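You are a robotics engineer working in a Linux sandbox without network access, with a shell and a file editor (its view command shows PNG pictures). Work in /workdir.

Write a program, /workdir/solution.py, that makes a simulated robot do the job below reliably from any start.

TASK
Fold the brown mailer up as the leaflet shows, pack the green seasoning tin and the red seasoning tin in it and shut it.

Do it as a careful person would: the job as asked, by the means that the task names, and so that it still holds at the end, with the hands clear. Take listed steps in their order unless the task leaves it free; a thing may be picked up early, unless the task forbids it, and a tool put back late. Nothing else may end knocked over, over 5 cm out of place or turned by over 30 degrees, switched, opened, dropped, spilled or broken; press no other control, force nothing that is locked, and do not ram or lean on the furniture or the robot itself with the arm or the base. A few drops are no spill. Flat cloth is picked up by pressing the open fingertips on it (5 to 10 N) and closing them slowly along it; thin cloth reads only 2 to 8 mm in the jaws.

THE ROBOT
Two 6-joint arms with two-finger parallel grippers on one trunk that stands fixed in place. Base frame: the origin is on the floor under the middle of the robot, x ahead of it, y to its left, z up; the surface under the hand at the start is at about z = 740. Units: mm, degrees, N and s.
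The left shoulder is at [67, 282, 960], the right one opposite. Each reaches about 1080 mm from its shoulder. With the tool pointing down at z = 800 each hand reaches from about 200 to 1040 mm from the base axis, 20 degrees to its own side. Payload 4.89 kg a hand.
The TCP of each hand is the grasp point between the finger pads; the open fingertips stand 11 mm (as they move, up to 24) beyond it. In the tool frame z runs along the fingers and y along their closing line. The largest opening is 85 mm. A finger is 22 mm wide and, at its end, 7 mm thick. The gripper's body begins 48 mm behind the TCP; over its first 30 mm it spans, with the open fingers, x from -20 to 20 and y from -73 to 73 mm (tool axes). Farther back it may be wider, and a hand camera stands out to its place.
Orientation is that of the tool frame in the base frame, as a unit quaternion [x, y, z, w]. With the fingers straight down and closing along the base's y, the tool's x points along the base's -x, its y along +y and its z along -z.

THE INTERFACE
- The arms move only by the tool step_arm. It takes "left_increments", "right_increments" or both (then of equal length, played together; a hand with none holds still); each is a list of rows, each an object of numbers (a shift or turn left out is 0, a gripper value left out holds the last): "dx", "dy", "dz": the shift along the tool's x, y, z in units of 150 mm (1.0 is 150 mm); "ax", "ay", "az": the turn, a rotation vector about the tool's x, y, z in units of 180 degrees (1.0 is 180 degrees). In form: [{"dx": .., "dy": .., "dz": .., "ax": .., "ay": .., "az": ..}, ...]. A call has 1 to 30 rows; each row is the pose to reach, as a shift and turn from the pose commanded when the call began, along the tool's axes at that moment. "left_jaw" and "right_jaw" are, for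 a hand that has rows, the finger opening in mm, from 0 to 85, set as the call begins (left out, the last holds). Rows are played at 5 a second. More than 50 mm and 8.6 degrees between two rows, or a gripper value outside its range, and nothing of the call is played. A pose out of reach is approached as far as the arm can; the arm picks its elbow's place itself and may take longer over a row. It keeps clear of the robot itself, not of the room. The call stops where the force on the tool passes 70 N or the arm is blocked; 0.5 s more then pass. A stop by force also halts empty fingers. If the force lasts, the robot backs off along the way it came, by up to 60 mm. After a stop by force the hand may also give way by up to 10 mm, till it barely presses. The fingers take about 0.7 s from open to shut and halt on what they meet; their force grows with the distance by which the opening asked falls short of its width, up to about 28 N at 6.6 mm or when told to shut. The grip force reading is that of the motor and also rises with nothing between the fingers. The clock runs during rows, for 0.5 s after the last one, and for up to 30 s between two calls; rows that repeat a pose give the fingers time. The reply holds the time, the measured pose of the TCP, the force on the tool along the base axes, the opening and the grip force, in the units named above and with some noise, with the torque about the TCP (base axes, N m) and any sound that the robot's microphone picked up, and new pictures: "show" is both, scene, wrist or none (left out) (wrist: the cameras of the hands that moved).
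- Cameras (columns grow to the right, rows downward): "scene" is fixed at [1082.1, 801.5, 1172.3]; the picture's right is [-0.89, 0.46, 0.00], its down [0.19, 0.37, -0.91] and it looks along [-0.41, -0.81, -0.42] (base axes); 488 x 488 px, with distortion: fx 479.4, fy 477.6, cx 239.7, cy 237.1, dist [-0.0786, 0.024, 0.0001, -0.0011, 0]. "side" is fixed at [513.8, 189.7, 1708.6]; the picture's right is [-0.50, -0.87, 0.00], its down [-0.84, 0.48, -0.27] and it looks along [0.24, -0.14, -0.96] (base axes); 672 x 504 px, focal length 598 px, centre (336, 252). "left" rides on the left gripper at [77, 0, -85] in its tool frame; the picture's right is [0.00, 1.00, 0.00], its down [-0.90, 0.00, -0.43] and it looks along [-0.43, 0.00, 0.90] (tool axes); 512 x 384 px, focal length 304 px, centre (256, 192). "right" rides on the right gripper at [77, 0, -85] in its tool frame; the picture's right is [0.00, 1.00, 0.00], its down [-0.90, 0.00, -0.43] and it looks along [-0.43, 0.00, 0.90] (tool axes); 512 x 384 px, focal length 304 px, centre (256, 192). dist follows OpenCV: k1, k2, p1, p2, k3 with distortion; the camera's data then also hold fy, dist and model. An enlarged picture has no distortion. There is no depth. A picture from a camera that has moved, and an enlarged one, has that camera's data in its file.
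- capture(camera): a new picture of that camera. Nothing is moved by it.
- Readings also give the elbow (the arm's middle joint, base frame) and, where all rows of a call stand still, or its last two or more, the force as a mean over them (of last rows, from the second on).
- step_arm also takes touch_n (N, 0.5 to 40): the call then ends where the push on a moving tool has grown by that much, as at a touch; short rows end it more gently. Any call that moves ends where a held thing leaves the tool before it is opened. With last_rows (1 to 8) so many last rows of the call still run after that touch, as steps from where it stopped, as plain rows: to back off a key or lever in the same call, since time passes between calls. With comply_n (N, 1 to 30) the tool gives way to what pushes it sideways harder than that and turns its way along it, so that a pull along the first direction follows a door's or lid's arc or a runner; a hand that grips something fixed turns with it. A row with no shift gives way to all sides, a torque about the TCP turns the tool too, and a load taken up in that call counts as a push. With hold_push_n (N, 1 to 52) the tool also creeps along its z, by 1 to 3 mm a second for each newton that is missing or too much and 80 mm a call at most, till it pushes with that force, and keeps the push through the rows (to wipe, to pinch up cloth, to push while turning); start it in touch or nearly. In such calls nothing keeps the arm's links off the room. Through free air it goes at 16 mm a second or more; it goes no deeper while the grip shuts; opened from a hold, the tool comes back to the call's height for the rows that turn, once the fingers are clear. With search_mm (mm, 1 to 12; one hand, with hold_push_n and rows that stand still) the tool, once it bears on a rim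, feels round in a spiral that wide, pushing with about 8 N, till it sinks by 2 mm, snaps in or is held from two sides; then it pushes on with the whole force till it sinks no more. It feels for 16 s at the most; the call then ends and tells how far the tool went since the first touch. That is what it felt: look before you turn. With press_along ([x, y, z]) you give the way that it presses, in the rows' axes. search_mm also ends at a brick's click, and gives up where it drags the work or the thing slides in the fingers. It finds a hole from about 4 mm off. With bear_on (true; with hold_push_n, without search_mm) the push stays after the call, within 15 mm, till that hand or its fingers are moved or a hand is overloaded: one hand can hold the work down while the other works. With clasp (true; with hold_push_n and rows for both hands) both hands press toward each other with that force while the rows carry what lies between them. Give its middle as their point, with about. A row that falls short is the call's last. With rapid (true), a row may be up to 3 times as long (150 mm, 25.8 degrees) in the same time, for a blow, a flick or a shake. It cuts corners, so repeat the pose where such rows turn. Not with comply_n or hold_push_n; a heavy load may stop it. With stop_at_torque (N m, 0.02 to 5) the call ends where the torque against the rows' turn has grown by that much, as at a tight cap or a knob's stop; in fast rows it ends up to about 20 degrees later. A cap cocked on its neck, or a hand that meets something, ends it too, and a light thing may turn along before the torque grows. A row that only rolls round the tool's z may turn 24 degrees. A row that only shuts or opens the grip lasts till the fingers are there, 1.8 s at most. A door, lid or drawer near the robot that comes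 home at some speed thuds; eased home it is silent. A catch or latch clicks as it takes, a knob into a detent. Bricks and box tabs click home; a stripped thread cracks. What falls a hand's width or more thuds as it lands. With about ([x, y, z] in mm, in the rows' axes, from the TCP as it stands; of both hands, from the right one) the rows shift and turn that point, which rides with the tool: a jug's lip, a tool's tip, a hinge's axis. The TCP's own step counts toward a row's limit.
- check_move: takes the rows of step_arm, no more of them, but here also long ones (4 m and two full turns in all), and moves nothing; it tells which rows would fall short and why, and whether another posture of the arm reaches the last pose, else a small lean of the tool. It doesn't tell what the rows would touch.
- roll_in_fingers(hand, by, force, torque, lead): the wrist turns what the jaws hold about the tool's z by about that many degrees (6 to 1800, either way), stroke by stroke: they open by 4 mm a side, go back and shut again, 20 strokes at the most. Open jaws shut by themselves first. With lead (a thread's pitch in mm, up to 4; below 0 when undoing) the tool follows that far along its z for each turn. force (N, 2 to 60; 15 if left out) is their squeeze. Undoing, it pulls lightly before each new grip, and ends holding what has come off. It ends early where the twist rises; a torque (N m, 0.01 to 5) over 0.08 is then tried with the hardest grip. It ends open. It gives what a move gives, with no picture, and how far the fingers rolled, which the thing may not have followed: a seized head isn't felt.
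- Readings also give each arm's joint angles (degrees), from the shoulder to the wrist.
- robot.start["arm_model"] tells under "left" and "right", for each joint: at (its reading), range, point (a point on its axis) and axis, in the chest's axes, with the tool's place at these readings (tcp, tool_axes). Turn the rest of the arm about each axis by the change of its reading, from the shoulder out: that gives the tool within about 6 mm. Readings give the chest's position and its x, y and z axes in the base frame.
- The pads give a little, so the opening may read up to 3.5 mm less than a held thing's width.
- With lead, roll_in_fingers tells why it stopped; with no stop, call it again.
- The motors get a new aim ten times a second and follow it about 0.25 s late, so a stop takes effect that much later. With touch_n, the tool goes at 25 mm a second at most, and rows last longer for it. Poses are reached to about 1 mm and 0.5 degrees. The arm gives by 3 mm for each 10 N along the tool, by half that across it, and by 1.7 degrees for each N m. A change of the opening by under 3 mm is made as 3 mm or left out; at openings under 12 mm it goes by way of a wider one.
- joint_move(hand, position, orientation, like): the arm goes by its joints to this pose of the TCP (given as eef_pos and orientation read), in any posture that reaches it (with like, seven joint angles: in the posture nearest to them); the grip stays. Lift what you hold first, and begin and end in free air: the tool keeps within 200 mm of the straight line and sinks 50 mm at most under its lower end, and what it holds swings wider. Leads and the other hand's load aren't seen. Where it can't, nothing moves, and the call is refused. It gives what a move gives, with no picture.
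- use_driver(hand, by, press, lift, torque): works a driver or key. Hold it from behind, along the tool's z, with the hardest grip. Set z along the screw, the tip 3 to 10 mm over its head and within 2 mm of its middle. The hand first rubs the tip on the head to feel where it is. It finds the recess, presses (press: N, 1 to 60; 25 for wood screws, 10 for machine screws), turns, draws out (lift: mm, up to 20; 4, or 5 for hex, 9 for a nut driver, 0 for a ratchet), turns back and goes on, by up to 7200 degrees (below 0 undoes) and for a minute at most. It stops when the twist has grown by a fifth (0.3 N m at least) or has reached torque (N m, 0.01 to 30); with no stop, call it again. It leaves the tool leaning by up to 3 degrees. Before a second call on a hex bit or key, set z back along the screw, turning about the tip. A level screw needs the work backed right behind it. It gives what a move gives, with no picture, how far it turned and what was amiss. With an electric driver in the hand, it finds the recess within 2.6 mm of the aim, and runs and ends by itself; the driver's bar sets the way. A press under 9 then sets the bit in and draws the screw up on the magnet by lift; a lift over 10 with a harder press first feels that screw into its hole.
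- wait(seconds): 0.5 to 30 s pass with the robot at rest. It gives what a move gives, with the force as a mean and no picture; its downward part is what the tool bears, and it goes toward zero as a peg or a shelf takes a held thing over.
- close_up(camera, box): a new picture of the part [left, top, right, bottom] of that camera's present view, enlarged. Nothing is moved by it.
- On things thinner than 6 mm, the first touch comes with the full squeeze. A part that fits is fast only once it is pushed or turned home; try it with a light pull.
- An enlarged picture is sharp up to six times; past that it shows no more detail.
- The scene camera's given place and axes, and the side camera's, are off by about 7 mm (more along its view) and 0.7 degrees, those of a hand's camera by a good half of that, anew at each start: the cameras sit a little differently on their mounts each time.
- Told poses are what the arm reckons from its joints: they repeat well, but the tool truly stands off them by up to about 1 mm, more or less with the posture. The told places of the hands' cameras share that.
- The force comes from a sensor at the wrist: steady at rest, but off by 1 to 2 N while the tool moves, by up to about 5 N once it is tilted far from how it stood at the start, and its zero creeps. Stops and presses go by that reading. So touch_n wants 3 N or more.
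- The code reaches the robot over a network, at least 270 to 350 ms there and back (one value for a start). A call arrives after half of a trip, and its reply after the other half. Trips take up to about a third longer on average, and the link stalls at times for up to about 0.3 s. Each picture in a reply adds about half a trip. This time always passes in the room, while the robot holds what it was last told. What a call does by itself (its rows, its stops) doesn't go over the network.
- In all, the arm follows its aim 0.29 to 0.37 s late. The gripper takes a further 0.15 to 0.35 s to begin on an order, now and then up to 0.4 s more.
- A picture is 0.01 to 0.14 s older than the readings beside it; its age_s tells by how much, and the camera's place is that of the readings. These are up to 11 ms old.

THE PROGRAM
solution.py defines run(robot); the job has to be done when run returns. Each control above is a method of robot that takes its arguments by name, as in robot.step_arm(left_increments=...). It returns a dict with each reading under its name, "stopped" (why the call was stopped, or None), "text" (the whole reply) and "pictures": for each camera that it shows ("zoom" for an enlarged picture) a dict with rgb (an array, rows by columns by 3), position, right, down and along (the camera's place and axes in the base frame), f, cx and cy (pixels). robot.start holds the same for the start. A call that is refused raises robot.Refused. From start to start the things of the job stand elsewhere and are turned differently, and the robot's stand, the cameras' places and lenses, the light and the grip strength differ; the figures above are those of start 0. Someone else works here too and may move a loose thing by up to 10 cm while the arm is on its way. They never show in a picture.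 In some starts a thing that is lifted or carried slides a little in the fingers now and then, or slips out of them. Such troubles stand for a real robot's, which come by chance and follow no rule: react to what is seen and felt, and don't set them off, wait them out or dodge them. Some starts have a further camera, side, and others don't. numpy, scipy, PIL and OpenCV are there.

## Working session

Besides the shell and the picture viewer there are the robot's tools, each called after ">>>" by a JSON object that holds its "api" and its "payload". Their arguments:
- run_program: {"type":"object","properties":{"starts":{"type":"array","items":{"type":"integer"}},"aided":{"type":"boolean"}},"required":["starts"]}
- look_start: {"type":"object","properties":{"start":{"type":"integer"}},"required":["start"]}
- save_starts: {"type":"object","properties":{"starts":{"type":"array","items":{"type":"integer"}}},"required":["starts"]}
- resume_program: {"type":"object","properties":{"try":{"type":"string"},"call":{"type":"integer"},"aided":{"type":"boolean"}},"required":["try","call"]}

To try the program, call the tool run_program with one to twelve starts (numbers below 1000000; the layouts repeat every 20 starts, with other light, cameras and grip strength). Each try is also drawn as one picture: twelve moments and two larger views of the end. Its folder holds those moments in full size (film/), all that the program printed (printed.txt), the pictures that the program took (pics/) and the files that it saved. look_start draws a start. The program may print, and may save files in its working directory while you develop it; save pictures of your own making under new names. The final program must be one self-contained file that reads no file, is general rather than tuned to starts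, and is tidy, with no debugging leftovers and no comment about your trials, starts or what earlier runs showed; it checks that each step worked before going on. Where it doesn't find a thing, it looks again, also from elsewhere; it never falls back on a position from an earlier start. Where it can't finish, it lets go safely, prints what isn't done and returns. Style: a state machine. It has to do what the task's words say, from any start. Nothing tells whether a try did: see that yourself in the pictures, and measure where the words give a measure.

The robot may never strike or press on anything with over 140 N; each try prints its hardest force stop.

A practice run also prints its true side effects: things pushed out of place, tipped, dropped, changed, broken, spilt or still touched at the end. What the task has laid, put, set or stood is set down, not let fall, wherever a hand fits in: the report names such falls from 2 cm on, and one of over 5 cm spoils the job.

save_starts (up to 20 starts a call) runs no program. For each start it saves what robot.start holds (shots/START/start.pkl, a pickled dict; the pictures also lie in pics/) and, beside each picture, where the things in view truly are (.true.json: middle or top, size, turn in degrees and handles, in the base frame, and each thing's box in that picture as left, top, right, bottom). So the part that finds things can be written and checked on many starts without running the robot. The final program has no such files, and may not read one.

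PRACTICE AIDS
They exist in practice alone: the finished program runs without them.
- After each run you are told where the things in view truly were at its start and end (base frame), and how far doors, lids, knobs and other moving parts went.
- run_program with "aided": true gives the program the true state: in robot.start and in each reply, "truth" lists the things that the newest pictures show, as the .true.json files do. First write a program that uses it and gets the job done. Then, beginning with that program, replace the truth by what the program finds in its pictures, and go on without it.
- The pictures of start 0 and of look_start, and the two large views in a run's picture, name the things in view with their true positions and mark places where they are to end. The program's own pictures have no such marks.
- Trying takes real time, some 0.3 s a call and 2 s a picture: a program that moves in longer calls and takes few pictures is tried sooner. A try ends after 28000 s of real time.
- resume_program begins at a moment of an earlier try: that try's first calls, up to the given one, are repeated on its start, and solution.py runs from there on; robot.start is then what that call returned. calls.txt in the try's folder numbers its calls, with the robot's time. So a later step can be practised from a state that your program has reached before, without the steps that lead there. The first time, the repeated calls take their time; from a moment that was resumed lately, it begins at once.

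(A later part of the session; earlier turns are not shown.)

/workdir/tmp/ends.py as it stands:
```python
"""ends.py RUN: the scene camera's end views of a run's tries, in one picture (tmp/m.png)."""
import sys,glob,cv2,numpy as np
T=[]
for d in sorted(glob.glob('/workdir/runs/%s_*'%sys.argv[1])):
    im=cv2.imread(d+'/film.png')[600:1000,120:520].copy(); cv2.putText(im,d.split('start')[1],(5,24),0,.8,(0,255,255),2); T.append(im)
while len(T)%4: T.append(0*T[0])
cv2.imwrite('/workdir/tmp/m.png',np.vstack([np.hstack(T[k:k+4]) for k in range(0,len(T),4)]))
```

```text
truly, parts that move: brown mailer right back ear turns from 90 (shut) to 0 (open) degrees: 0 at the start, -29.3 to 152.2 on the way, 89.5 at the end; brown mailer right outer wall turns from 90 (shut) to 0 (open) degrees: -0 at the start, -0.1 to 90.4 on the way, 89.6 at the end; brown mailer right wall top turns from 90 (shut) to 0 (open) degrees: 0 at the start, 0 to 98.9 on the way, 92.9 at the end; brown mailer right inner wall turns from 90 (shut) to 0 (open) degrees: 0 at the start, 0 to 107.9 on the way, 86.5 at the end; brown mailer right lid wing turns from 90 (shut) to 0 (open) degrees: 0 at the start, 0 to 166.2 on the way, 97.2 at the end; brown mailer back wall turns from 90 (shut) to 0 (open) degrees: -0 at the start, -0 to 148.6 on the way, 90.9 at the end; brown mailer right front ear turns from 90 (shut) to 0 (open) degrees: -0 at the start, -37.5 to 153.9 on the way, 89.5 at the end; brown mailer lid turns from 90 (shut) to 0 (open) degrees: -0 at the start, -36.4 to 91.1 on the way, 90.9 at the end
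done: survey the table
done: move the board aside
done: calibrate the cameras on the blank
done: crease the front wall
done: crease the tuck flap
done: fold the back wall up
done: fold the front wall up
done: fold the first back ear in
done: fold the first front ear in
done: stand the walls upright
done: lean the lid clear of the first side
done: crease the first side
done: roll the first side over
done: fold the second back ear in
done: fold the second front ear in
done: lean the lid clear of the second side
done: crease the second side
done: roll the second side over
done: fold one wing in
done: fold the other wing in
done: fold the tuck flap
done: pack the green tin
done: pack the red tin
done: shut the lid
done: put the board back
```

```bash
cd /workdir && ls && wc -l src/*.py && python3 tmp/ends.py 097
```

```text
dev
mk.py
mk.sh
pics
runs
shots
solution.py
src
start0
tmp
tools_montage.py
v.py
   139 src/a_geom.py
   325 src/b_arm.py
    86 src/c_mailer.py
   181 src/d_eyes.py
   231 src/d_fit.py
   181 src/e_ways.py
   280 src/f_plan.py
   170 src/g_look.py
   820 src/h_job.py
  2413 total
```

View /workdir/tmp/m.png

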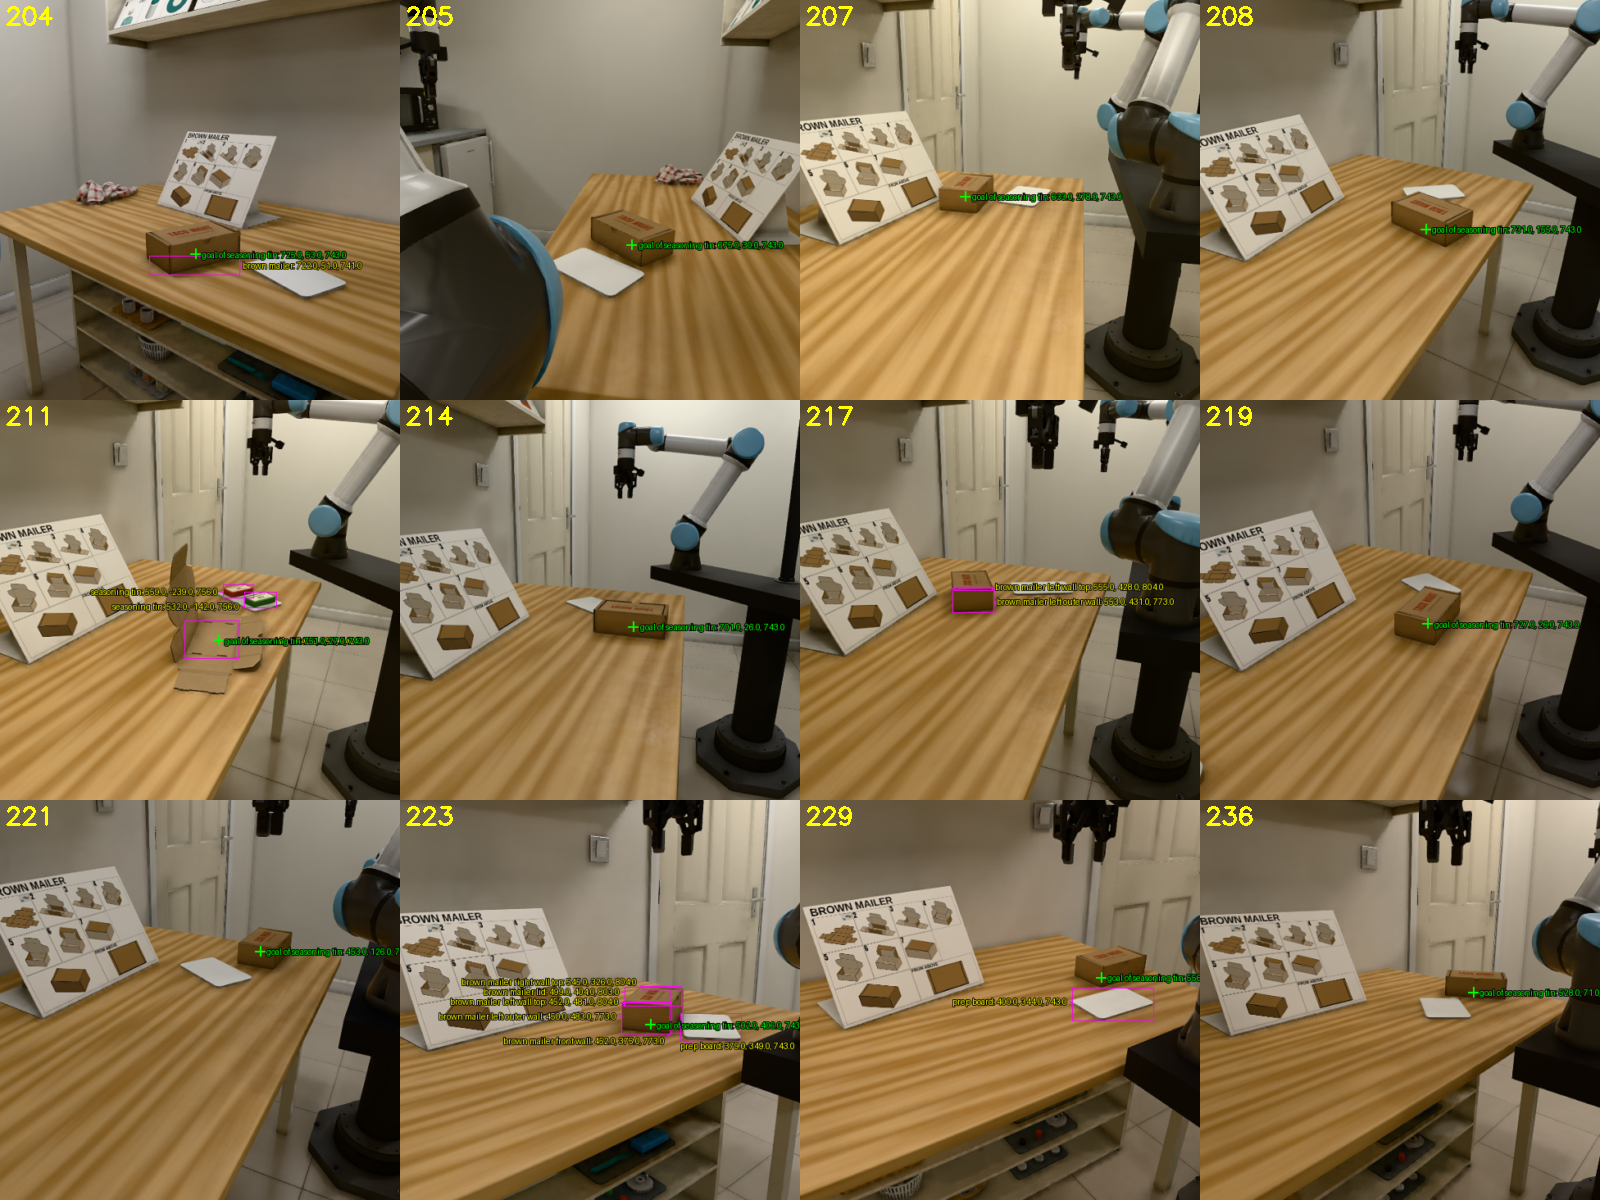

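```bash
cd /workdir && cat src/b_arm.py src/c_mailer.py src/e_ways.py
```

```text
# ---------------------------------------------------------------- arms and hands

TRUNK = block(np.eye(4), (-150, -560, 0), (150, 560, 920))
NO_LOAD = np.zeros((0, 4))


def tip_reach(opening):
    """How far the fingertips stand beyond the TCP at this opening."""
    return 24.2 - 57.0 * (0.9949 - np.sqrt(1 - (opening / 114.0 - 0.101) ** 2))


def tool(point, along, camera, opening=0.0, x=0.0, y=0.0):
    """The TCP pose that puts the spot (x, y) of the fingertips' plane at a point.

    The fingers run in the direction `along`, and the hand's camera lies on the side of `camera`.
    """
    along = unit(along)
    closing = unit(np.cross(along, camera))
    pose = np.eye(4)
    pose[:3, :3] = np.column_stack([np.cross(closing, along), closing, along])
    pose[:3, 3] = np.asarray(point, float) - pose[:3, :3] @ vec(x, y, tip_reach(opening))
    return pose


def hand_balls(opening):
    """Balls (x, y, z, radius) that make up a hand, in its tool frame."""
    tip, half = tip_reach(opening), opening / 2
    pairs = [(0, half + 4, tip - 11, 12), (0, half + 7, tip - 30, 13), (0, half + 21, tip - 51, 15),
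             (0, half / 2 + 6, tip - 60, 20), (0, 46 + opening / 7, -60, 18), (0, 16, -74, 28),
             (-40, 10, -99, 24), (80, 10, -96, 25)]
    singles = [(52, 0, -108, 16), (0, 0, -120, 45), (0, 0, -165, 45), (0, 0, -205, 45)]
    return np.array([(x, side * y, z, r) for x, y, z, r in pairs for side in (-1, 1)] + singles, float)


class Arm:
    """Kinematics of one arm in its elbow-up posture."""

    LINK_BALLS = [(0, 0.0, 70), (0, 0.25, 57), (0, 0.5, 57), (0, 0.7, 57), (0, 0.89, 80), (1, 0.23, 74), (2, 0.0, 62),
                  (2, 0.25, 55), (2, 0.5, 55), (2, 0.75, 50), (3, 0.0, 60), (4, 0.0, 60), (4, 1.0, 60)]

    def __init__(self, start, hand):
        model = start["arm_model"][hand]
        points = np.array(model["point"]) + start["chest position"]
        normal = vec(*model["axis"][1])
        self.side = 1.0 if hand == "left" else -1.0
        self.base = points[0]
        self.limits = np.delete(np.array(model["range"]), 2, axis=0)
        in_plane = points - np.outer((points - self.base) @ normal, normal)
        self.upper = np.linalg.norm(in_plane[3] - in_plane[1])
        self.fore = np.linalg.norm(in_plane[4] - in_plane[3])
        self.offset = (points[6] - self.base) @ normal
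        tcp = vec(*model["tcp"]) + start["chest position"]
        along = np.cross(normal, model["axis"][5]) * self.side
        self.length = (tcp - points[5]) @ along
        self.wrist = (tcp - points[5]) @ vec(*model["axis"][5]) * self.side

    def solve(self, poses):
        """Joint angles (n x 6) for TCP poses, and the room left to the arm's limits (about mm)."""
        poses = np.asarray(poses).reshape(-1, 4, 4)
        along, x_axis = poses[:, :3, 2], poses[:, :3, 0]
        centre = poses[:, :3, 3] - self.length * along - self.base
        radius = np.maximum(np.hypot(centre[:, 0], centre[:, 1]), abs(self.offset) + 1e-6)
        heading = np.arctan2(centre[:, 1], centre[:, 0]) - np.arcsin(self.offset / radius)
        out = np.stack([np.cos(heading), np.sin(heading), 0 * heading], 1)
        normal = np.cross(Z, out)
        link = np.cross(along, normal)
        link /= np.linalg.norm(link, axis=1, keepdims=True) + 1e-9
        wrist = centre - self.wrist * link
        r, h = (wrist * out).sum(1), wrist[:, 2]
        span = np.hypot(r, h)
        bend = np.arccos(np.clip((span ** 2 - self.upper ** 2 - self.fore ** 2) / (2 * self.upper * self.fore), -1, 1))
        lean = np.arctan2(r, h) - np.arctan2(self.fore * np.sin(bend), self.upper + self.fore * np.cos(bend))
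        pitch = np.arctan2(link[:, 2], (link * out).sum(1))
        swing = np.arccos(np.clip(-self.side * (along * normal).sum(1), -1, 1))
        roll = self.side * np.arctan2((np.cross(link, x_axis) * along).sum(1), -(link * x_axis).sum(1))
        joints = np.degrees(np.stack([-self.side * heading, lean, bend, lean + bend + pitch, swing, roll], 1))
        slack = np.minimum(joints - self.limits[:, 0], self.limits[:, 1] - joints)
        slack[:, 2] = self.limits[2, 1] - joints[:, 2]
        slack[:, 4] = 75.0 - abs(joints[:, 4] - 90.0)
        near = np.minimum(radius - 260.0, centre[:, 0] - 150.0)
        return joints, np.min([2.5 * slack.min(1), self.upper + self.fore - span, near], axis=0)

    def frames(self, joints):
        """TCP poses (n x 4 x 4) and the ends of the links (n x 6 x 3) for joint angles."""
        heading, lean, bend, pitch, swing, roll = np.asarray(joints).reshape(-1, 6).T[:, :, None]
        out = cos(heading) * X - self.side * sin(heading) * Y
        normal = np.cross(Z, out)
        elbow = self.upper * (sin(lean) * out + cos(lean) * Z)
        fore = elbow + self.fore * (sin(lean + bend) * out + cos(lean + bend) * Z)
        link = cos(pitch - lean - bend) * out + sin(pitch - lean - bend) * Z
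        aside = self.offset * normal
        centre = fore + aside + self.wrist * link
        along = sin(swing) * np.cross(normal, link) - self.side * cos(swing) * normal
        x_axis = self.side * sin(roll) * np.cross(along, link) - cos(roll) * link
        poses = np.zeros((len(out), 4, 4)) + np.eye(4)
        poses[:, :3] = np.stack([x_axis, np.cross(along, x_axis), along, self.base + centre + self.length * along], 2)
        return poses, np.stack([1.35 * aside, elbow + 1.35 * aside, elbow, fore, fore + aside, centre], 1) + self.base

    def balls(self, joints, hand):
        """Centres (n x k x 3) and radii (k) of the balls of the hand and then of the arm."""
        poses, ends = self.frames(joints)
        links = np.stack([ends[:, k] * (1 - part) + ends[:, k + 1] * part for k, part, _ in self.LINK_BALLS], 1)
        return np.concatenate([place(poses, hand[:, :3]), links], 1), np.r_[hand[:, 3], [b[2] for b in self.LINK_BALLS]]


def apart(centres, radii, others, their_radii):
    """The clearance between two sets of balls, for each of the first set's n places."""
    squares = (centres ** 2).sum(-1)[..., None] + (others ** 2).sum(-1)[..., None, :]
    squares = squares - 2 * centres @ np.swapaxes(others, -1, -2)
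    return (np.sqrt(np.maximum(squares, 0)) - radii[:, None] - their_radii).min((-1, -2))


class Rig:
    """The two hands: their moves, their readings and their cameras."""

    MARGIN = 28.0

    def __init__(self, robot):
        self.robot = robot
        self.readings = dict(robot.start)
        self.arms = {hand: Arm(robot.start, hand) for hand in HANDS}
        self.aim = {hand: self.pose(hand) for hand in HANDS}
        self.resting = {hand: tool((340, 540 * self.arms[hand].side, 1120), -Z, -X, 85) for hand in HANDS}
        self.load = {hand: NO_LOAD for hand in HANDS}
        self.random = np.random.default_rng(0)
        self.busy = set()
        self.table = None
        self.clicks = 0

    def call(self, control, **arguments):
        try:
            reply = getattr(self.robot, control)(**arguments)
        except self.robot.Refused as refusal:
            raise Trouble(f"the robot refused a move ({refusal})")
        self.readings.update(reply)
        self.clicks += sum(line.count("click") for line in reply["text"].splitlines() if line.startswith("heard"))
        return reply

    def pose(self, hand):
        pose = shift(self.readings[hand + "_eef_pos"])
        pose[:3, :3] = Rotation.from_quat(self.readings[hand + "_orientation"]).as_matrix()
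        return pose

    def force(self, hand):
        return vec(*self.readings[hand + "_contact_force"])

    def opening(self, hand):
        return float(np.clip(self.readings[hand + "_grip_width"], 0, 85))

    def joints(self, hand):
        return np.delete(self.readings[hand + "_joint angles"], 2)

    def balls(self, hand):
        """The balls of an arm as it stands, with its load."""
        shape = np.vstack([hand_balls(self.opening(hand)), self.load[hand]])
        centres, radii = self.arms[hand].balls(self.joints(hand), shape)
        return centres[0], radii

    def wait(self, seconds):
        self.call("wait", seconds=seconds)

    def move(self, hand, poses, step=40.0, angle=8.0, jaw=None, **options):
        """Lead the TCP through poses. Returns why it stopped short, or None."""
        rows = []
        for pose in np.asarray(poses).reshape(-1, 4, 4):
            rows += between(rows[-1] if rows else self.aim[hand], pose, step, angle)
        if jaw is not None:
            options[hand + "_jaw"] = float(jaw)
        for _ in range(len(rows) // 30 + 6):
            part, increments = rows[:30], []
            for change in inverse(self.aim[hand]) @ np.array(part):
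                amounts = np.r_[change[:3, 3] / 150, Rotation.from_matrix(change[:3, :3]).as_rotvec() / np.pi]
                increments.append(dict(zip(("dx", "dy", "dz", "ax", "ay", "az"), amounts.tolist())))
            reply = self.call("step_arm", **{hand + "_increments": increments}, **options)
            stop = reply["stopped"] or ("out of reach" if "out of reach" in reply["text"] else None)
            self.aim[hand] = self.pose(hand) if stop or "hold_push_n" in options else part[-1]
            if stop and "left the tool" in stop:
                if len(self.load[hand]):
                    self.load[hand] = NO_LOAD
                    return stop
                rows = rows[int(np.argmin([sum(gap(self.aim[hand], row)) for row in part])):]
                rows = between(self.aim[hand], rows[0], step, angle) + rows[1:]
                continue
            rows = rows[30:]
            if stop or not rows:
                return stop
        return stop

    def go(self, hand, poses, **options):
        """A move that has to arrive."""
        stop = self.move(hand, poses, **options)
        if stop:
            raise (NoWay if stop == "out of reach" else Trouble)(f"the {hand} hand was stopped: {stop}")

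    def ease(self, hand, poses, force=12.0):
        """A slow move that has to arrive without meeting anything."""
        self.go(hand, poses, step=10, touch_n=force)

    def go_by(self, hand, offset, **options):
        self.go(hand, shift(offset) @ self.aim[hand], **options)

    def jaw(self, hand, opening, rows=5):
        self.move(hand, [self.aim[hand]] * rows, jaw=opening)

    def touch(self, hand, depth, force=3.5):
        """Feel downward. Tells whether something was met."""
        return self.move(hand, shift(-depth * Z) @ self.aim[hand], step=1.5, touch_n=force) is not None

    def push(self, hand, poses, force, direction, **options):
        """Lead the TCP through poses while it keeps pushing in a direction."""
        along = (self.aim[hand][:3, :3].T @ direction).tolist()
        return self.move(hand, poses, hold_push_n=force, press_along=along, **options)

    def bear(self, hand, force):
        """Press down, and keep pressing while the other hand works."""
        for _ in range(3):
            self.push(hand, [self.aim[hand]] * 8, force, -Z, bear_on=True)
            if self.force(hand)[2] > 0.7 * force:
                return
        raise Trouble(f"the {hand} hand finds nothing to press on")

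    def unload(self, hand):
        """Take a downward push off, and find out where the freed hand is aimed."""
        for _ in range(6):
            if self.force(hand)[2] < 4:
                break
            self.move(hand, [shift(np.clip(self.force(hand)[2] / 3, 2, 10) * Z) @ self.aim[hand]] * 2)
        self.aim[hand] = self.pose(hand)

    def clearance(self, hand, joints, opening, blocks, others=None):
        """How far the arm keeps from the table, the blocks and the other arm, and a load from the table's edges."""
        shape = np.vstack([hand_balls(opening), self.load[hand]])
        centres, radii = self.arms[hand].balls(joints, shape)
        free = np.minimum(distance(centres, blocks), centres[..., 2] - TABLE) - radii
        trunk = distance(centres[:, :len(shape)], [TRUNK]) - shape[:, 3]
        others = self.balls(other(hand)) if others is None else others
        limits = [free.min(1), trunk.min(1), apart(centres, radii, *others) - 15]
        if len(self.load[hand]):
            limits.append(inland(self.table, centres[:, :2].mean(1)) - 50)
        return np.min(limits, axis=0)

    def balls_at(self, hand, poses):
        """The balls of an arm at all of these poses together."""
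        centres, radii = self.arms[hand].balls(self.arms[hand].solve(poses)[0], hand_balls(50))
        return centres.reshape(-1, 3), np.tile(radii, len(centres))

    @contextlib.contextmanager
    def staying(self, hand):
        """A hand stays where it is while the other one moves."""
        self.busy.add(hand)
        try:
            yield
        finally:
            self.busy.discard(hand)

    def rest(self, hand, blocks):
        """Take an arm out of the other one's way, unless it is busy."""
        if hand not in self.busy:
            self.fly(hand, self.resting[hand], blocks)

    def detours(self, hand, ends, count=800):
        """Ways (n x 4 sets of joint angles) between two poses by two stops, the shortest first."""
        arm = self.arms[hand]
        joints = arm.solve(ends)[0]
        amount = self.random.uniform(0, 1, (count, 1, 1)) ** 0.7
        amount[0] = 0
        rising = self.random.choice((1.0, 1.0, 0.1), (count, 2, 1))
        aside = self.random.normal(0, 1, (count, 2, 3)) * (170, 170, 50) * (1 - 0.6 * rising)
        away = (self.random.uniform(0, 380, (count, 2, 1)) * Z
                - self.random.uniform(-30, 130, (count, 2, 1)) * ends[:, :3, 2])
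        stops = np.tile(ends, (count, 1, 1, 1))
        stops[..., :3, 3] += amount * (aside + rising * away)
        middle, room = arm.solve(stops)
        ways = np.concatenate([np.tile(joints[0], (count, 1, 1)), middle.reshape(-1, 2, 6),
                               np.tile(joints[1], (count, 1, 1))], 1)
        ways = ways[(room.reshape(-1, 2).min(1) > 5) | (amount.ravel() == 0)]
        return ways[np.argsort(np.linalg.norm(np.diff(ways, axis=1)[..., :3], axis=2).sum(1))]

    def route(self, hand, goal, opening, blocks):
        """A short way to a pose that keeps clear, and by how much it fails to (0 or less)."""
        arm, ends = self.arms[hand], np.array([self.aim[hand], goal])
        joints, room = arm.solve(ends)
        if room[1] < 0:
            raise NoWay(f"a pose is out of the {hand} arm's reach")
        given, parts = self.clearance(hand, joints, opening, blocks), np.linspace(0, 1, 15)[1:, None]
        ways, best = self.detours(hand, ends), (-np.inf, None)
        for ways in np.array_split(ways, len(ways) // 16 + 1) + [None] * 40:
            if ways is None:
                ways = np.tile(best[1], (16, 1, 1))
                ways[:, 1:3] += self.random.normal(0, 1, (16, 2, 6)) * self.random.uniform(1, 16, (16, 2, 1))
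                poses = arm.frames(ways[:, 1:3])[0]
                again, room = arm.solve(poses)
                sound = (room > 5) & (abs(again - ways[:, 1:3].reshape(-1, 6)).max(1) < 1)
                ways = np.vstack([ways[sound.reshape(-1, 2).all(1)], [best[1]]])
            dense = (ways[:, :-1, None] * (1 - parts) + ways[:, 1:, None] * parts).reshape(-1, 6)
            off = np.linalg.norm(arm.frames(dense)[0][:, None, :3, 3] - ends[:, :3, 3], axis=2)
            wanted = np.minimum(self.MARGIN, (given - 2 + 0.25 * off).min(1))
            spare = (self.clearance(hand, dense, opening, blocks) - wanted).reshape(len(ways), -1).min(1)
            if spare.max() >= 0:
                return ways[np.argmax(spare >= 0)], 0.0
            best = max(best, (spare.max(), ways[spare.argmax()]), key=lambda entry: entry[0])
        return best[::-1]

    def transfer(self, hand, goal, blocks, **options):
        """Go to a pose near the work, which the other arm leaves first."""
        self.rest(other(hand), blocks)
        self.fly(hand, goal, blocks, **options)

    def fly(self, hand, goal, blocks, jaw=None, step=45.0):
        """Go to a pose through free air."""
        if sum(gap(goal, self.aim[hand])) < 2 and jaw is None:
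            return
        way, spare = self.route(hand, goal, max(self.opening(hand), jaw or 0), blocks)
        if spare < -15:
            raise NoWay(f"the {hand} hand finds no clear way")
        poses = []
        for a, b in zip(way[:-1], way[1:]):
            count = int(np.ceil(max(abs(b - a)[:3].max() / 4, abs(b - a).max() / 6)))
            poses += list(self.arms[hand].frames(np.linspace(a, b, count + 1))[0][1:])
        self.go(hand, poses[:-1] + [goal, goal], step=step, jaw=jaw)
        if gap(self.pose(hand), goal)[0] > 1.0:
            self.aim[hand] = self.pose(hand)
            self.go(hand, [goal, goal])


# ---------------------------------------------------------------- the things

CARD = 3.0
TIN = vec(54, 94, 18)
LABEL = (40, 78)
COLOURS = ("red", "green")
BOARD = vec(120, 190, 7)
TABLE_DEPTH = 770.0


def mirrored(half):
    """A symmetric outline from its right half."""
    return half + [(-x, y) for x, y in reversed(half)]


def rounded(width, length, radius):
    """The outline of a rectangle with round corners."""
    return [(np.sign(cos(a + 45)) * (width / 2 - radius) + radius * cos(a + b),
             np.sign(sin(a + 45)) * (length / 2 - radius) + radius * sin(a + b))
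            for a in (0, 90, 180, 270) for b in (0, 30, 60, 90)]


def blank_panels():
    """name: (parent, a point on the crease, the way out from it, outline), as the blank lies flat.

    The mailer's frame has x to the right, y towards the lid and its origin on the table under the floor's middle.
    Side 1 is the right one and side -1 the left one.
    """
    panels = {
        "floor": (None, (0, 0), Y, mirrored([(93.3, -54), (93.3, 54)])),
        "front": ("floor", (0, -54), -Y, mirrored([(0.1, -107), (7, -110), (10, -117), (90, -117), (90, -54)])),
        "back": ("floor", (0, 54), Y, mirrored([(90, 54), (90, 117)])),
        "lid": ("back", (0, 117), Y, mirrored([(82.3, 117), (82.3, 221.5)])),
        "tuck": ("lid", (0, 221.5), Y, mirrored([(77, 221.5), (77, 257.5), (74.3, 267.5), (67, 274.8), (57, 277.5)])),
    }
    ear = [(90, 57), (135, 57), (139.5, 61), (139.5, 98.5), (115, 113), (90, 115)]
    inner = [(163.2, 51.3), (223.5, 48.5), (223.5, 38), (226, 37), (226, 20), (223.5, 19)]
    wing = [(82.3, 118.5), (94.3, 122), (104.3, 128.3), (114.3, 137), (124.3, 149), (135.4, 162), (135.4, 195),
            (82.3, 213.5)]
    for side in (-1, 1):
        for name, parent, crease, outline in (
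                ("front ear", "front", 90, [(x, -y) for x, y in ear]),
                ("back ear", "back", 90, ear),
                ("outer", "floor", 93.3, [(93.3, 55.5), (156.3, 55.5), (156.3, -55.5), (93.3, -55.5)]),
                ("top", ("outer", side), 156.3, [(156.3, 51.3), (163.2, 51.3), (163.2, -51.3), (156.3, -51.3)]),
                ("inner", ("top", side), 163.2, inner + [(x, -y) for x, y in reversed(inner)]),
                ("wing", "lid", 82.3, wing)):
            panels[name, side] = (parent, (side * crease, 0), side * X, [(side * x, y) for x, y in outline])
    return panels


PANELS = blank_panels()


def panel_poses(folds):
    """Where each panel has gone from its flat place, for these fold angles."""
    poses = {}
    for name, (parent, crease, out, _) in PANELS.items():
        fold = turn(np.cross(out, Z), folds.get(name, 0.0), (*crease, CARD / 2))
        poses[name] = poses[parent] @ fold if parent else np.eye(4)
    return poses


def panel_blocks(pose, folds):
    """The mailer as obstacles."""
    return [block(pose @ panel, (*np.min(PANELS[name][3], 0), 0), (*np.max(PANELS[name][3], 0), CARD))
            for name, panel in panel_poses(folds).items()]


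def inland(table, points):
    """How far points lie inside the table's edges.

    The table's frame has its origin at the front right corner, x along the front edge and y towards the wall.
    """
    local = place(inverse(table), points)
    return np.minimum(np.minimum(-local[..., 0], local[..., 1]), TABLE_DEPTH - local[..., 1])


def room_blocks(table, leaflet):
    """The wall, its shelf and the leaflet as obstacles."""
    return [block(table, (-2000, TABLE_DEPTH, -700), (800, TABLE_DEPTH + 300, 1500)),
            block(table, (-2000, TABLE_DEPTH - 260, 530), (100, TABLE_DEPTH, 1000)),
            block(leaflet @ turn(X, -27), (-210, 0, 0), (210, 20, 297)),
            block(leaflet, (-210, 50, 0), (210, 195, 110))]


# ---------------------------------------------------------------- the hands' ways, in the mailer's frame
# All are written for a hand that works on the right side while the other holds from the left.

def sided(poses, side):
    """Poses as they are (side 1) or mirrored to the left side (side -1)."""
    return np.diag([side, 1, 1, 1]) @ np.asarray(poses) @ np.diag([1, side, 1, 1])


def flank(point, push, opening=20.0, lean=0.0):
    """The fingers' flat side looks along `push`, with its lower edge at a point."""
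    return tool(point, push * sin(lean) - Z * cos(lean), -push, opening, x=-11)


def underside(hinge, out, length, angle):
    """A point on the lower face of a panel that is folded up by an angle."""
    return hinge + (out * cos(angle) + Z * sin(angle)) * length + (out * sin(angle) - Z * cos(angle)) * CARD / 2


def pusher(panel, spot, tilt, bearing):
    """Shut fingers that lean against a spot of a panel's outer face; the bearing runs from the right to the front."""
    normal, point = -panel[:3, 2], place(panel, spot)
    up = vec(cos(bearing) * sin(tilt), -sin(bearing) * sin(tilt), cos(tilt))
    pose = tool(point, -up, np.cross(np.cross(up, Z), -up))
    corners = [(x, side * y, z) for x in (-11, 11) for side in (-1, 1) for y, z in ((6.5, 24.2), (13, 12))]
    return shift(-normal * ((place(pose, corners) - point) @ normal).min()) @ pose


def astride(x, z, y, tilt=0.0, lean=0.0, opening=0.0, twist=90.0):
    """The leading fingertip is at (x, y, z); twisted by 90 degrees, the fingers close across the side wall."""
    pose = turn(X, lean) @ turn(Y, tilt) @ turn(Z, -twist) @ tool((0, 0, 0), -Z, X, opening)
    tip = place(pose, (-11 * cos(twist), opening / 2 * sin(twist), tip_reach(opening)))
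    return shift(vec(x, y, z) - tip) @ pose


def slanted(x, y, tilt, camera):
    """Shut fingers that come down on the card from the left."""
    return tool((x, y, CARD), vec(sin(tilt), 0, -cos(tilt)), camera * Y, y=-6.5 * camera)


class Hold:
    """How one hand keeps the mailer in place: its pose, its opening, and how it comes and goes."""

    def __init__(self, pose, opening, force, back, pinch=False):
        self.pose, self.opening, self.force, self.pinch = pose, opening, force, pinch
        self.near = pose if pinch else shift(10 * Z) @ pose
        self.entry = self.near @ shift(0, 0, -back)


# A pinched wall creeps through the fingers. The low hold ends with a fingertip on the floor; the high one, which
# leans clear of a folded wing, has to be renewed before the palm comes down on the wall.
HOLDS = {
    "floor": Hold(slanted(-45, 25, 50, 1), 0, 35, 50),
    "lid": Hold(slanted(-35, 160, 50, -1), 0, 35, 50),
    "flap": Hold(tool((-152, 0, CARD), vec(sin(55), 0, -cos(55)), Z, 70, x=-11), 70, 32, 40),
    "inside": Hold(slanted(-45, -12, 38, -1), 0, 35, 130),
    "low wall": Hold(sided(astride(80, 14, 4, lean=25, opening=20), -1), 20, 35, 85, pinch=True),
    "high wall": Hold(sided(astride(80, 33, 13, lean=36, opening=20), -1), 20, 35, 70, pinch=True),
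    "edge": Hold(tool((-94.8, -5, 66), vec(sin(28), 0, -cos(28)), -X, 50, x=-3), 50, 30, 40),
}


class Edge:
    """A free edge of the flat blank that is pushed up to start a crease."""

    def __init__(self, hinge, out, length, angle, force):
        self.hinge, self.out, self.length, self.angle, self.force = vec(*hinge, CARD / 2), out, length, angle, force

    def at(self, angle, beyond=0.0, above=0.0):
        return flank(underside(self.hinge, self.out, self.length + beyond, angle) + above * Z, -self.out)


EDGES = {"front": Edge((-35, -54), -Y, 63, 42, 16), "tuck": Edge((-20, 221.5), Y, 56, 42, 16),
         "side": Edge((160, 0), X, 63.5, 60, 12)}


def behind(angle, radius, lean):
    """Under the lid, which takes the back wall along."""
    return flank((-30, 54 + radius * cos(angle), CARD / 2 + radius * sin(angle)), -Y, lean=lean)


def on_wall(end, angle, off=0.0):
    """Against the back wall (end 1) or the front wall (end -1) at a fold angle."""
    lean = np.clip((135 - angle) * 0.75, 0, 50) if end > 0 else np.clip((115 - angle) * 0.5, 10, 25)
    return flank(underside(vec(-30, 54 * end, CARD / 2), end * Y, 50, angle) + off * end * Y, -end * Y, lean=lean)


UNDER_LID = ([flank((-30, y, z), -Y, lean=lean) for y, z, lean in
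              ((286, 22, 0), (283, 10, 20), (273, 10, 20), (270, 14, 25), (265, 20, 30))]
             + [behind(angle, 205, 30) for angle in (8, 12, 16, 20)])
LID_OVER = ([behind(angle, 200, 30) for angle in (25, 35, 45)]
            + [behind(angle, 196, np.clip(125 - angle, 0, 30)) for angle in range(55, 136, 10)])
UNDER_FRONT = [flank((-30, -y, z), Y, lean=lean) for y, z, lean in
               ((128, 20, 0), (124, 8, 15), (112, 9, 18), (107, 14, 22), (98, 22, 25), (88, 32, 25))]


def ear_way(end, wall=88.0):
    """Round an ear of the back wall (end 1) or the front wall (end -1), from bent back to well folded in."""
    if end > 0:
        steps = ((-48, 42, -45, 17), (-25, 42, -45, 17), (5, 42, -38, 17), (30, 40, -20, 17), (60, 37, 5, 19),
                 (90, 33, 30, 23), (120, 28, 50, 27), (145, 25, 68, 29), (162, 25, 72, 29))
    else:
        steps = ((-48, 30, 80, 17), (-25, 30, 80, 17), (5, 30, 70, 17), (30, 30, 50, 17), (60, 28, 25, 19),
                 (90, 25, 0, 23), (120, 23, -15, 28), (145, 22, -20, 30), (165, 22, -22, 30))
    name = ("back ear" if end > 0 else "front ear", 1)
    way = [pusher(panel_poses({"front": wall, "back": wall, name: angle})[name],
                  (126 if angle < 70 else 123, end * (54 + height), 0), tilt, bearing)
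           for angle, tilt, bearing, height in steps]
    return [shift((70, 10, 50) if end > 0 else (0, 0, 70)) @ way[0]] + way


def before_lid(y):
    """Against the inner face of the standing lid, where that is at y, as high as a side flap reaches."""
    return pusher(shift(y * Y) @ turn(X, -90), (70, -125, 0), 46, 70)


def raised(angle):
    """Under the side flap, which goes up as a whole."""
    part = np.clip((angle - 22) / 38, 0, 1)
    return astride(86.3 + 120 * cos(angle), 120 * sin(angle) - 24, -14 * part, 18, 12 * part, 20, twist=0)


SIDE_UP = ([astride(x, 7.5, 0, 15, 0, 20, twist=0) for x in (230, 215)]
           + [raised(angle) for angle in (18, 22, 27, 33, 40, 50, 60, 70, 78)])
ROLL = [(astride(*step), step[-1]) for step in
        ((104, 96, -12, 25, 14, 20), (80, 92, -10, 30, 16, 20), (66, 90, -8, 30, 18, 60), (43, 80, -4, 30, 20, 60),
         (40, 68, 0, 22, 25, 60), (46, 52, 8, 12, 31, 50), (58, 37, 18, 3, 38, 37), (67, 27, 26, 0, 44, 28))]
SQUEEZE = astride(91, 27, 26, lean=44)
BOXED = {"front": 90, "back": 90,
         **{(name, side): 90 for name in ("front ear", "back ear", "outer", "top", "inner") for side in (-1, 1)}}
SHUT = {**BOXED, "lid": 90, "tuck": 90, ("wing", 1): 90, ("wing", -1): 90}


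def wing_way(lid):
    """Round a wing of the standing lid."""
    steps = ((-25, 45, -28), (0, 45, -25), (30, 45, -8), (60, 45, 12), (90, 42, 35), (120, 40, 52), (150, 40, 62),
             (178, 40, 68))
    way = [pusher(panel_poses({**BOXED, "lid": lid, ("wing", 1): angle})["wing", 1], (115.3, 167, 0), tilt, bearing)
           for angle, tilt, bearing in steps]
    return [shift(55, 0, 10) @ way[0]] + way


def on_tuck(lid, tuck, opening=3.0):
    """The fingers have the tuck flap between them."""
    panel = panel_poses({**BOXED, "lid": lid, "tuck": tuck})["tuck"]
    return panel @ tool((20, 243.5, CARD / 2), vec(-sin(25), -cos(25), 0), vec(cos(25), -sin(25), 0), opening)


TUCK_OVER = ((-15, 50), (-30, 80), (-40, 105), (-45, 120))


def on_lid(lid, back, lean, opening):
    """The rear fingertip is on the lid, `back` from the tuck flap's crease."""
    point = place(panel_poses({**BOXED, "lid": lid})["lid"], (20, 221.5 - back, 0))
    return tool(point - vec(0, cos(lean), sin(lean)) * opening / 2, vec(0, sin(lean), -cos(lean)), X, opening)


LID_DOWN = ((-24, 18, -20, 85), (0, 20, -15, 85), (20, 22, -15, 85), (40, 22, -15, 85))
TUCK_IN = ((40, 22, -15, 44), (44, 24, 0, 44), (46, 30, 12, 44), (48, 38, 18, 44), (55, 39, 22, 44), (61, 40, 27, 44),
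           (68, 40, 29, 44), (68, 34, 18, 44))
LID_HOME = ((72, 28, 10, 44), (77, 22, 0, 44), (83, 22, 0, 44), (87, 22, 0, 44), (90, 22, 0, 44), (92, 22, 0, 44))
SLOT = 37.0
TIN_GRIP = tool((0, 3, 5 + 11 * sin(15)), vec(0, sin(15), -cos(15)), -Y, TIN[0])


def tin_rest(x, above=0.0, y=5.5):
    """Where a tin is set down: tilted, so that the hand stays clear of the side wall."""
    tilt = 14 * x / SLOT
    return shift(x, y, CARD + above + TIN[0] / 2 * abs(sin(tilt))) @ turn(Y, -tilt)


TIN_IN = [shift(0, -112, 85), shift(0, -10, 80), shift(0, 0, 70), shift(0, 1, 30)]
TIN_LOAD = np.c_[place(inverse(TIN_GRIP), [(x, y, 12) for x in (-15, 15) for y in (-34, 0, 34)]), [17] * 6]
TIN_OUTLINE = np.c_[rounded(*TIN[:2], 12), np.zeros(16)]
CARRY_OUTLINE = np.vstack([TIN_OUTLINE + 30 * Z, [(x, y, 150) for x in (-75, 75) for y in (-70, -25, 20)]])
FLOOR_PRESS = tool((0, -8, CARD), -Z, -Y, 80)
LEANING_PRESS = tool((0, -2, CARD), vec(0, sin(22), -cos(22)), -Y, 80, x=11)
BOARD_PRESS = tool((0, 0, BOARD[2]), -Z, -Y, 70)
TIN_PRESS = tool((0, 0, BOARD[2] + TIN[2]), -Z, X, 50)
HALF_TURN = turn(Z, 180)
```

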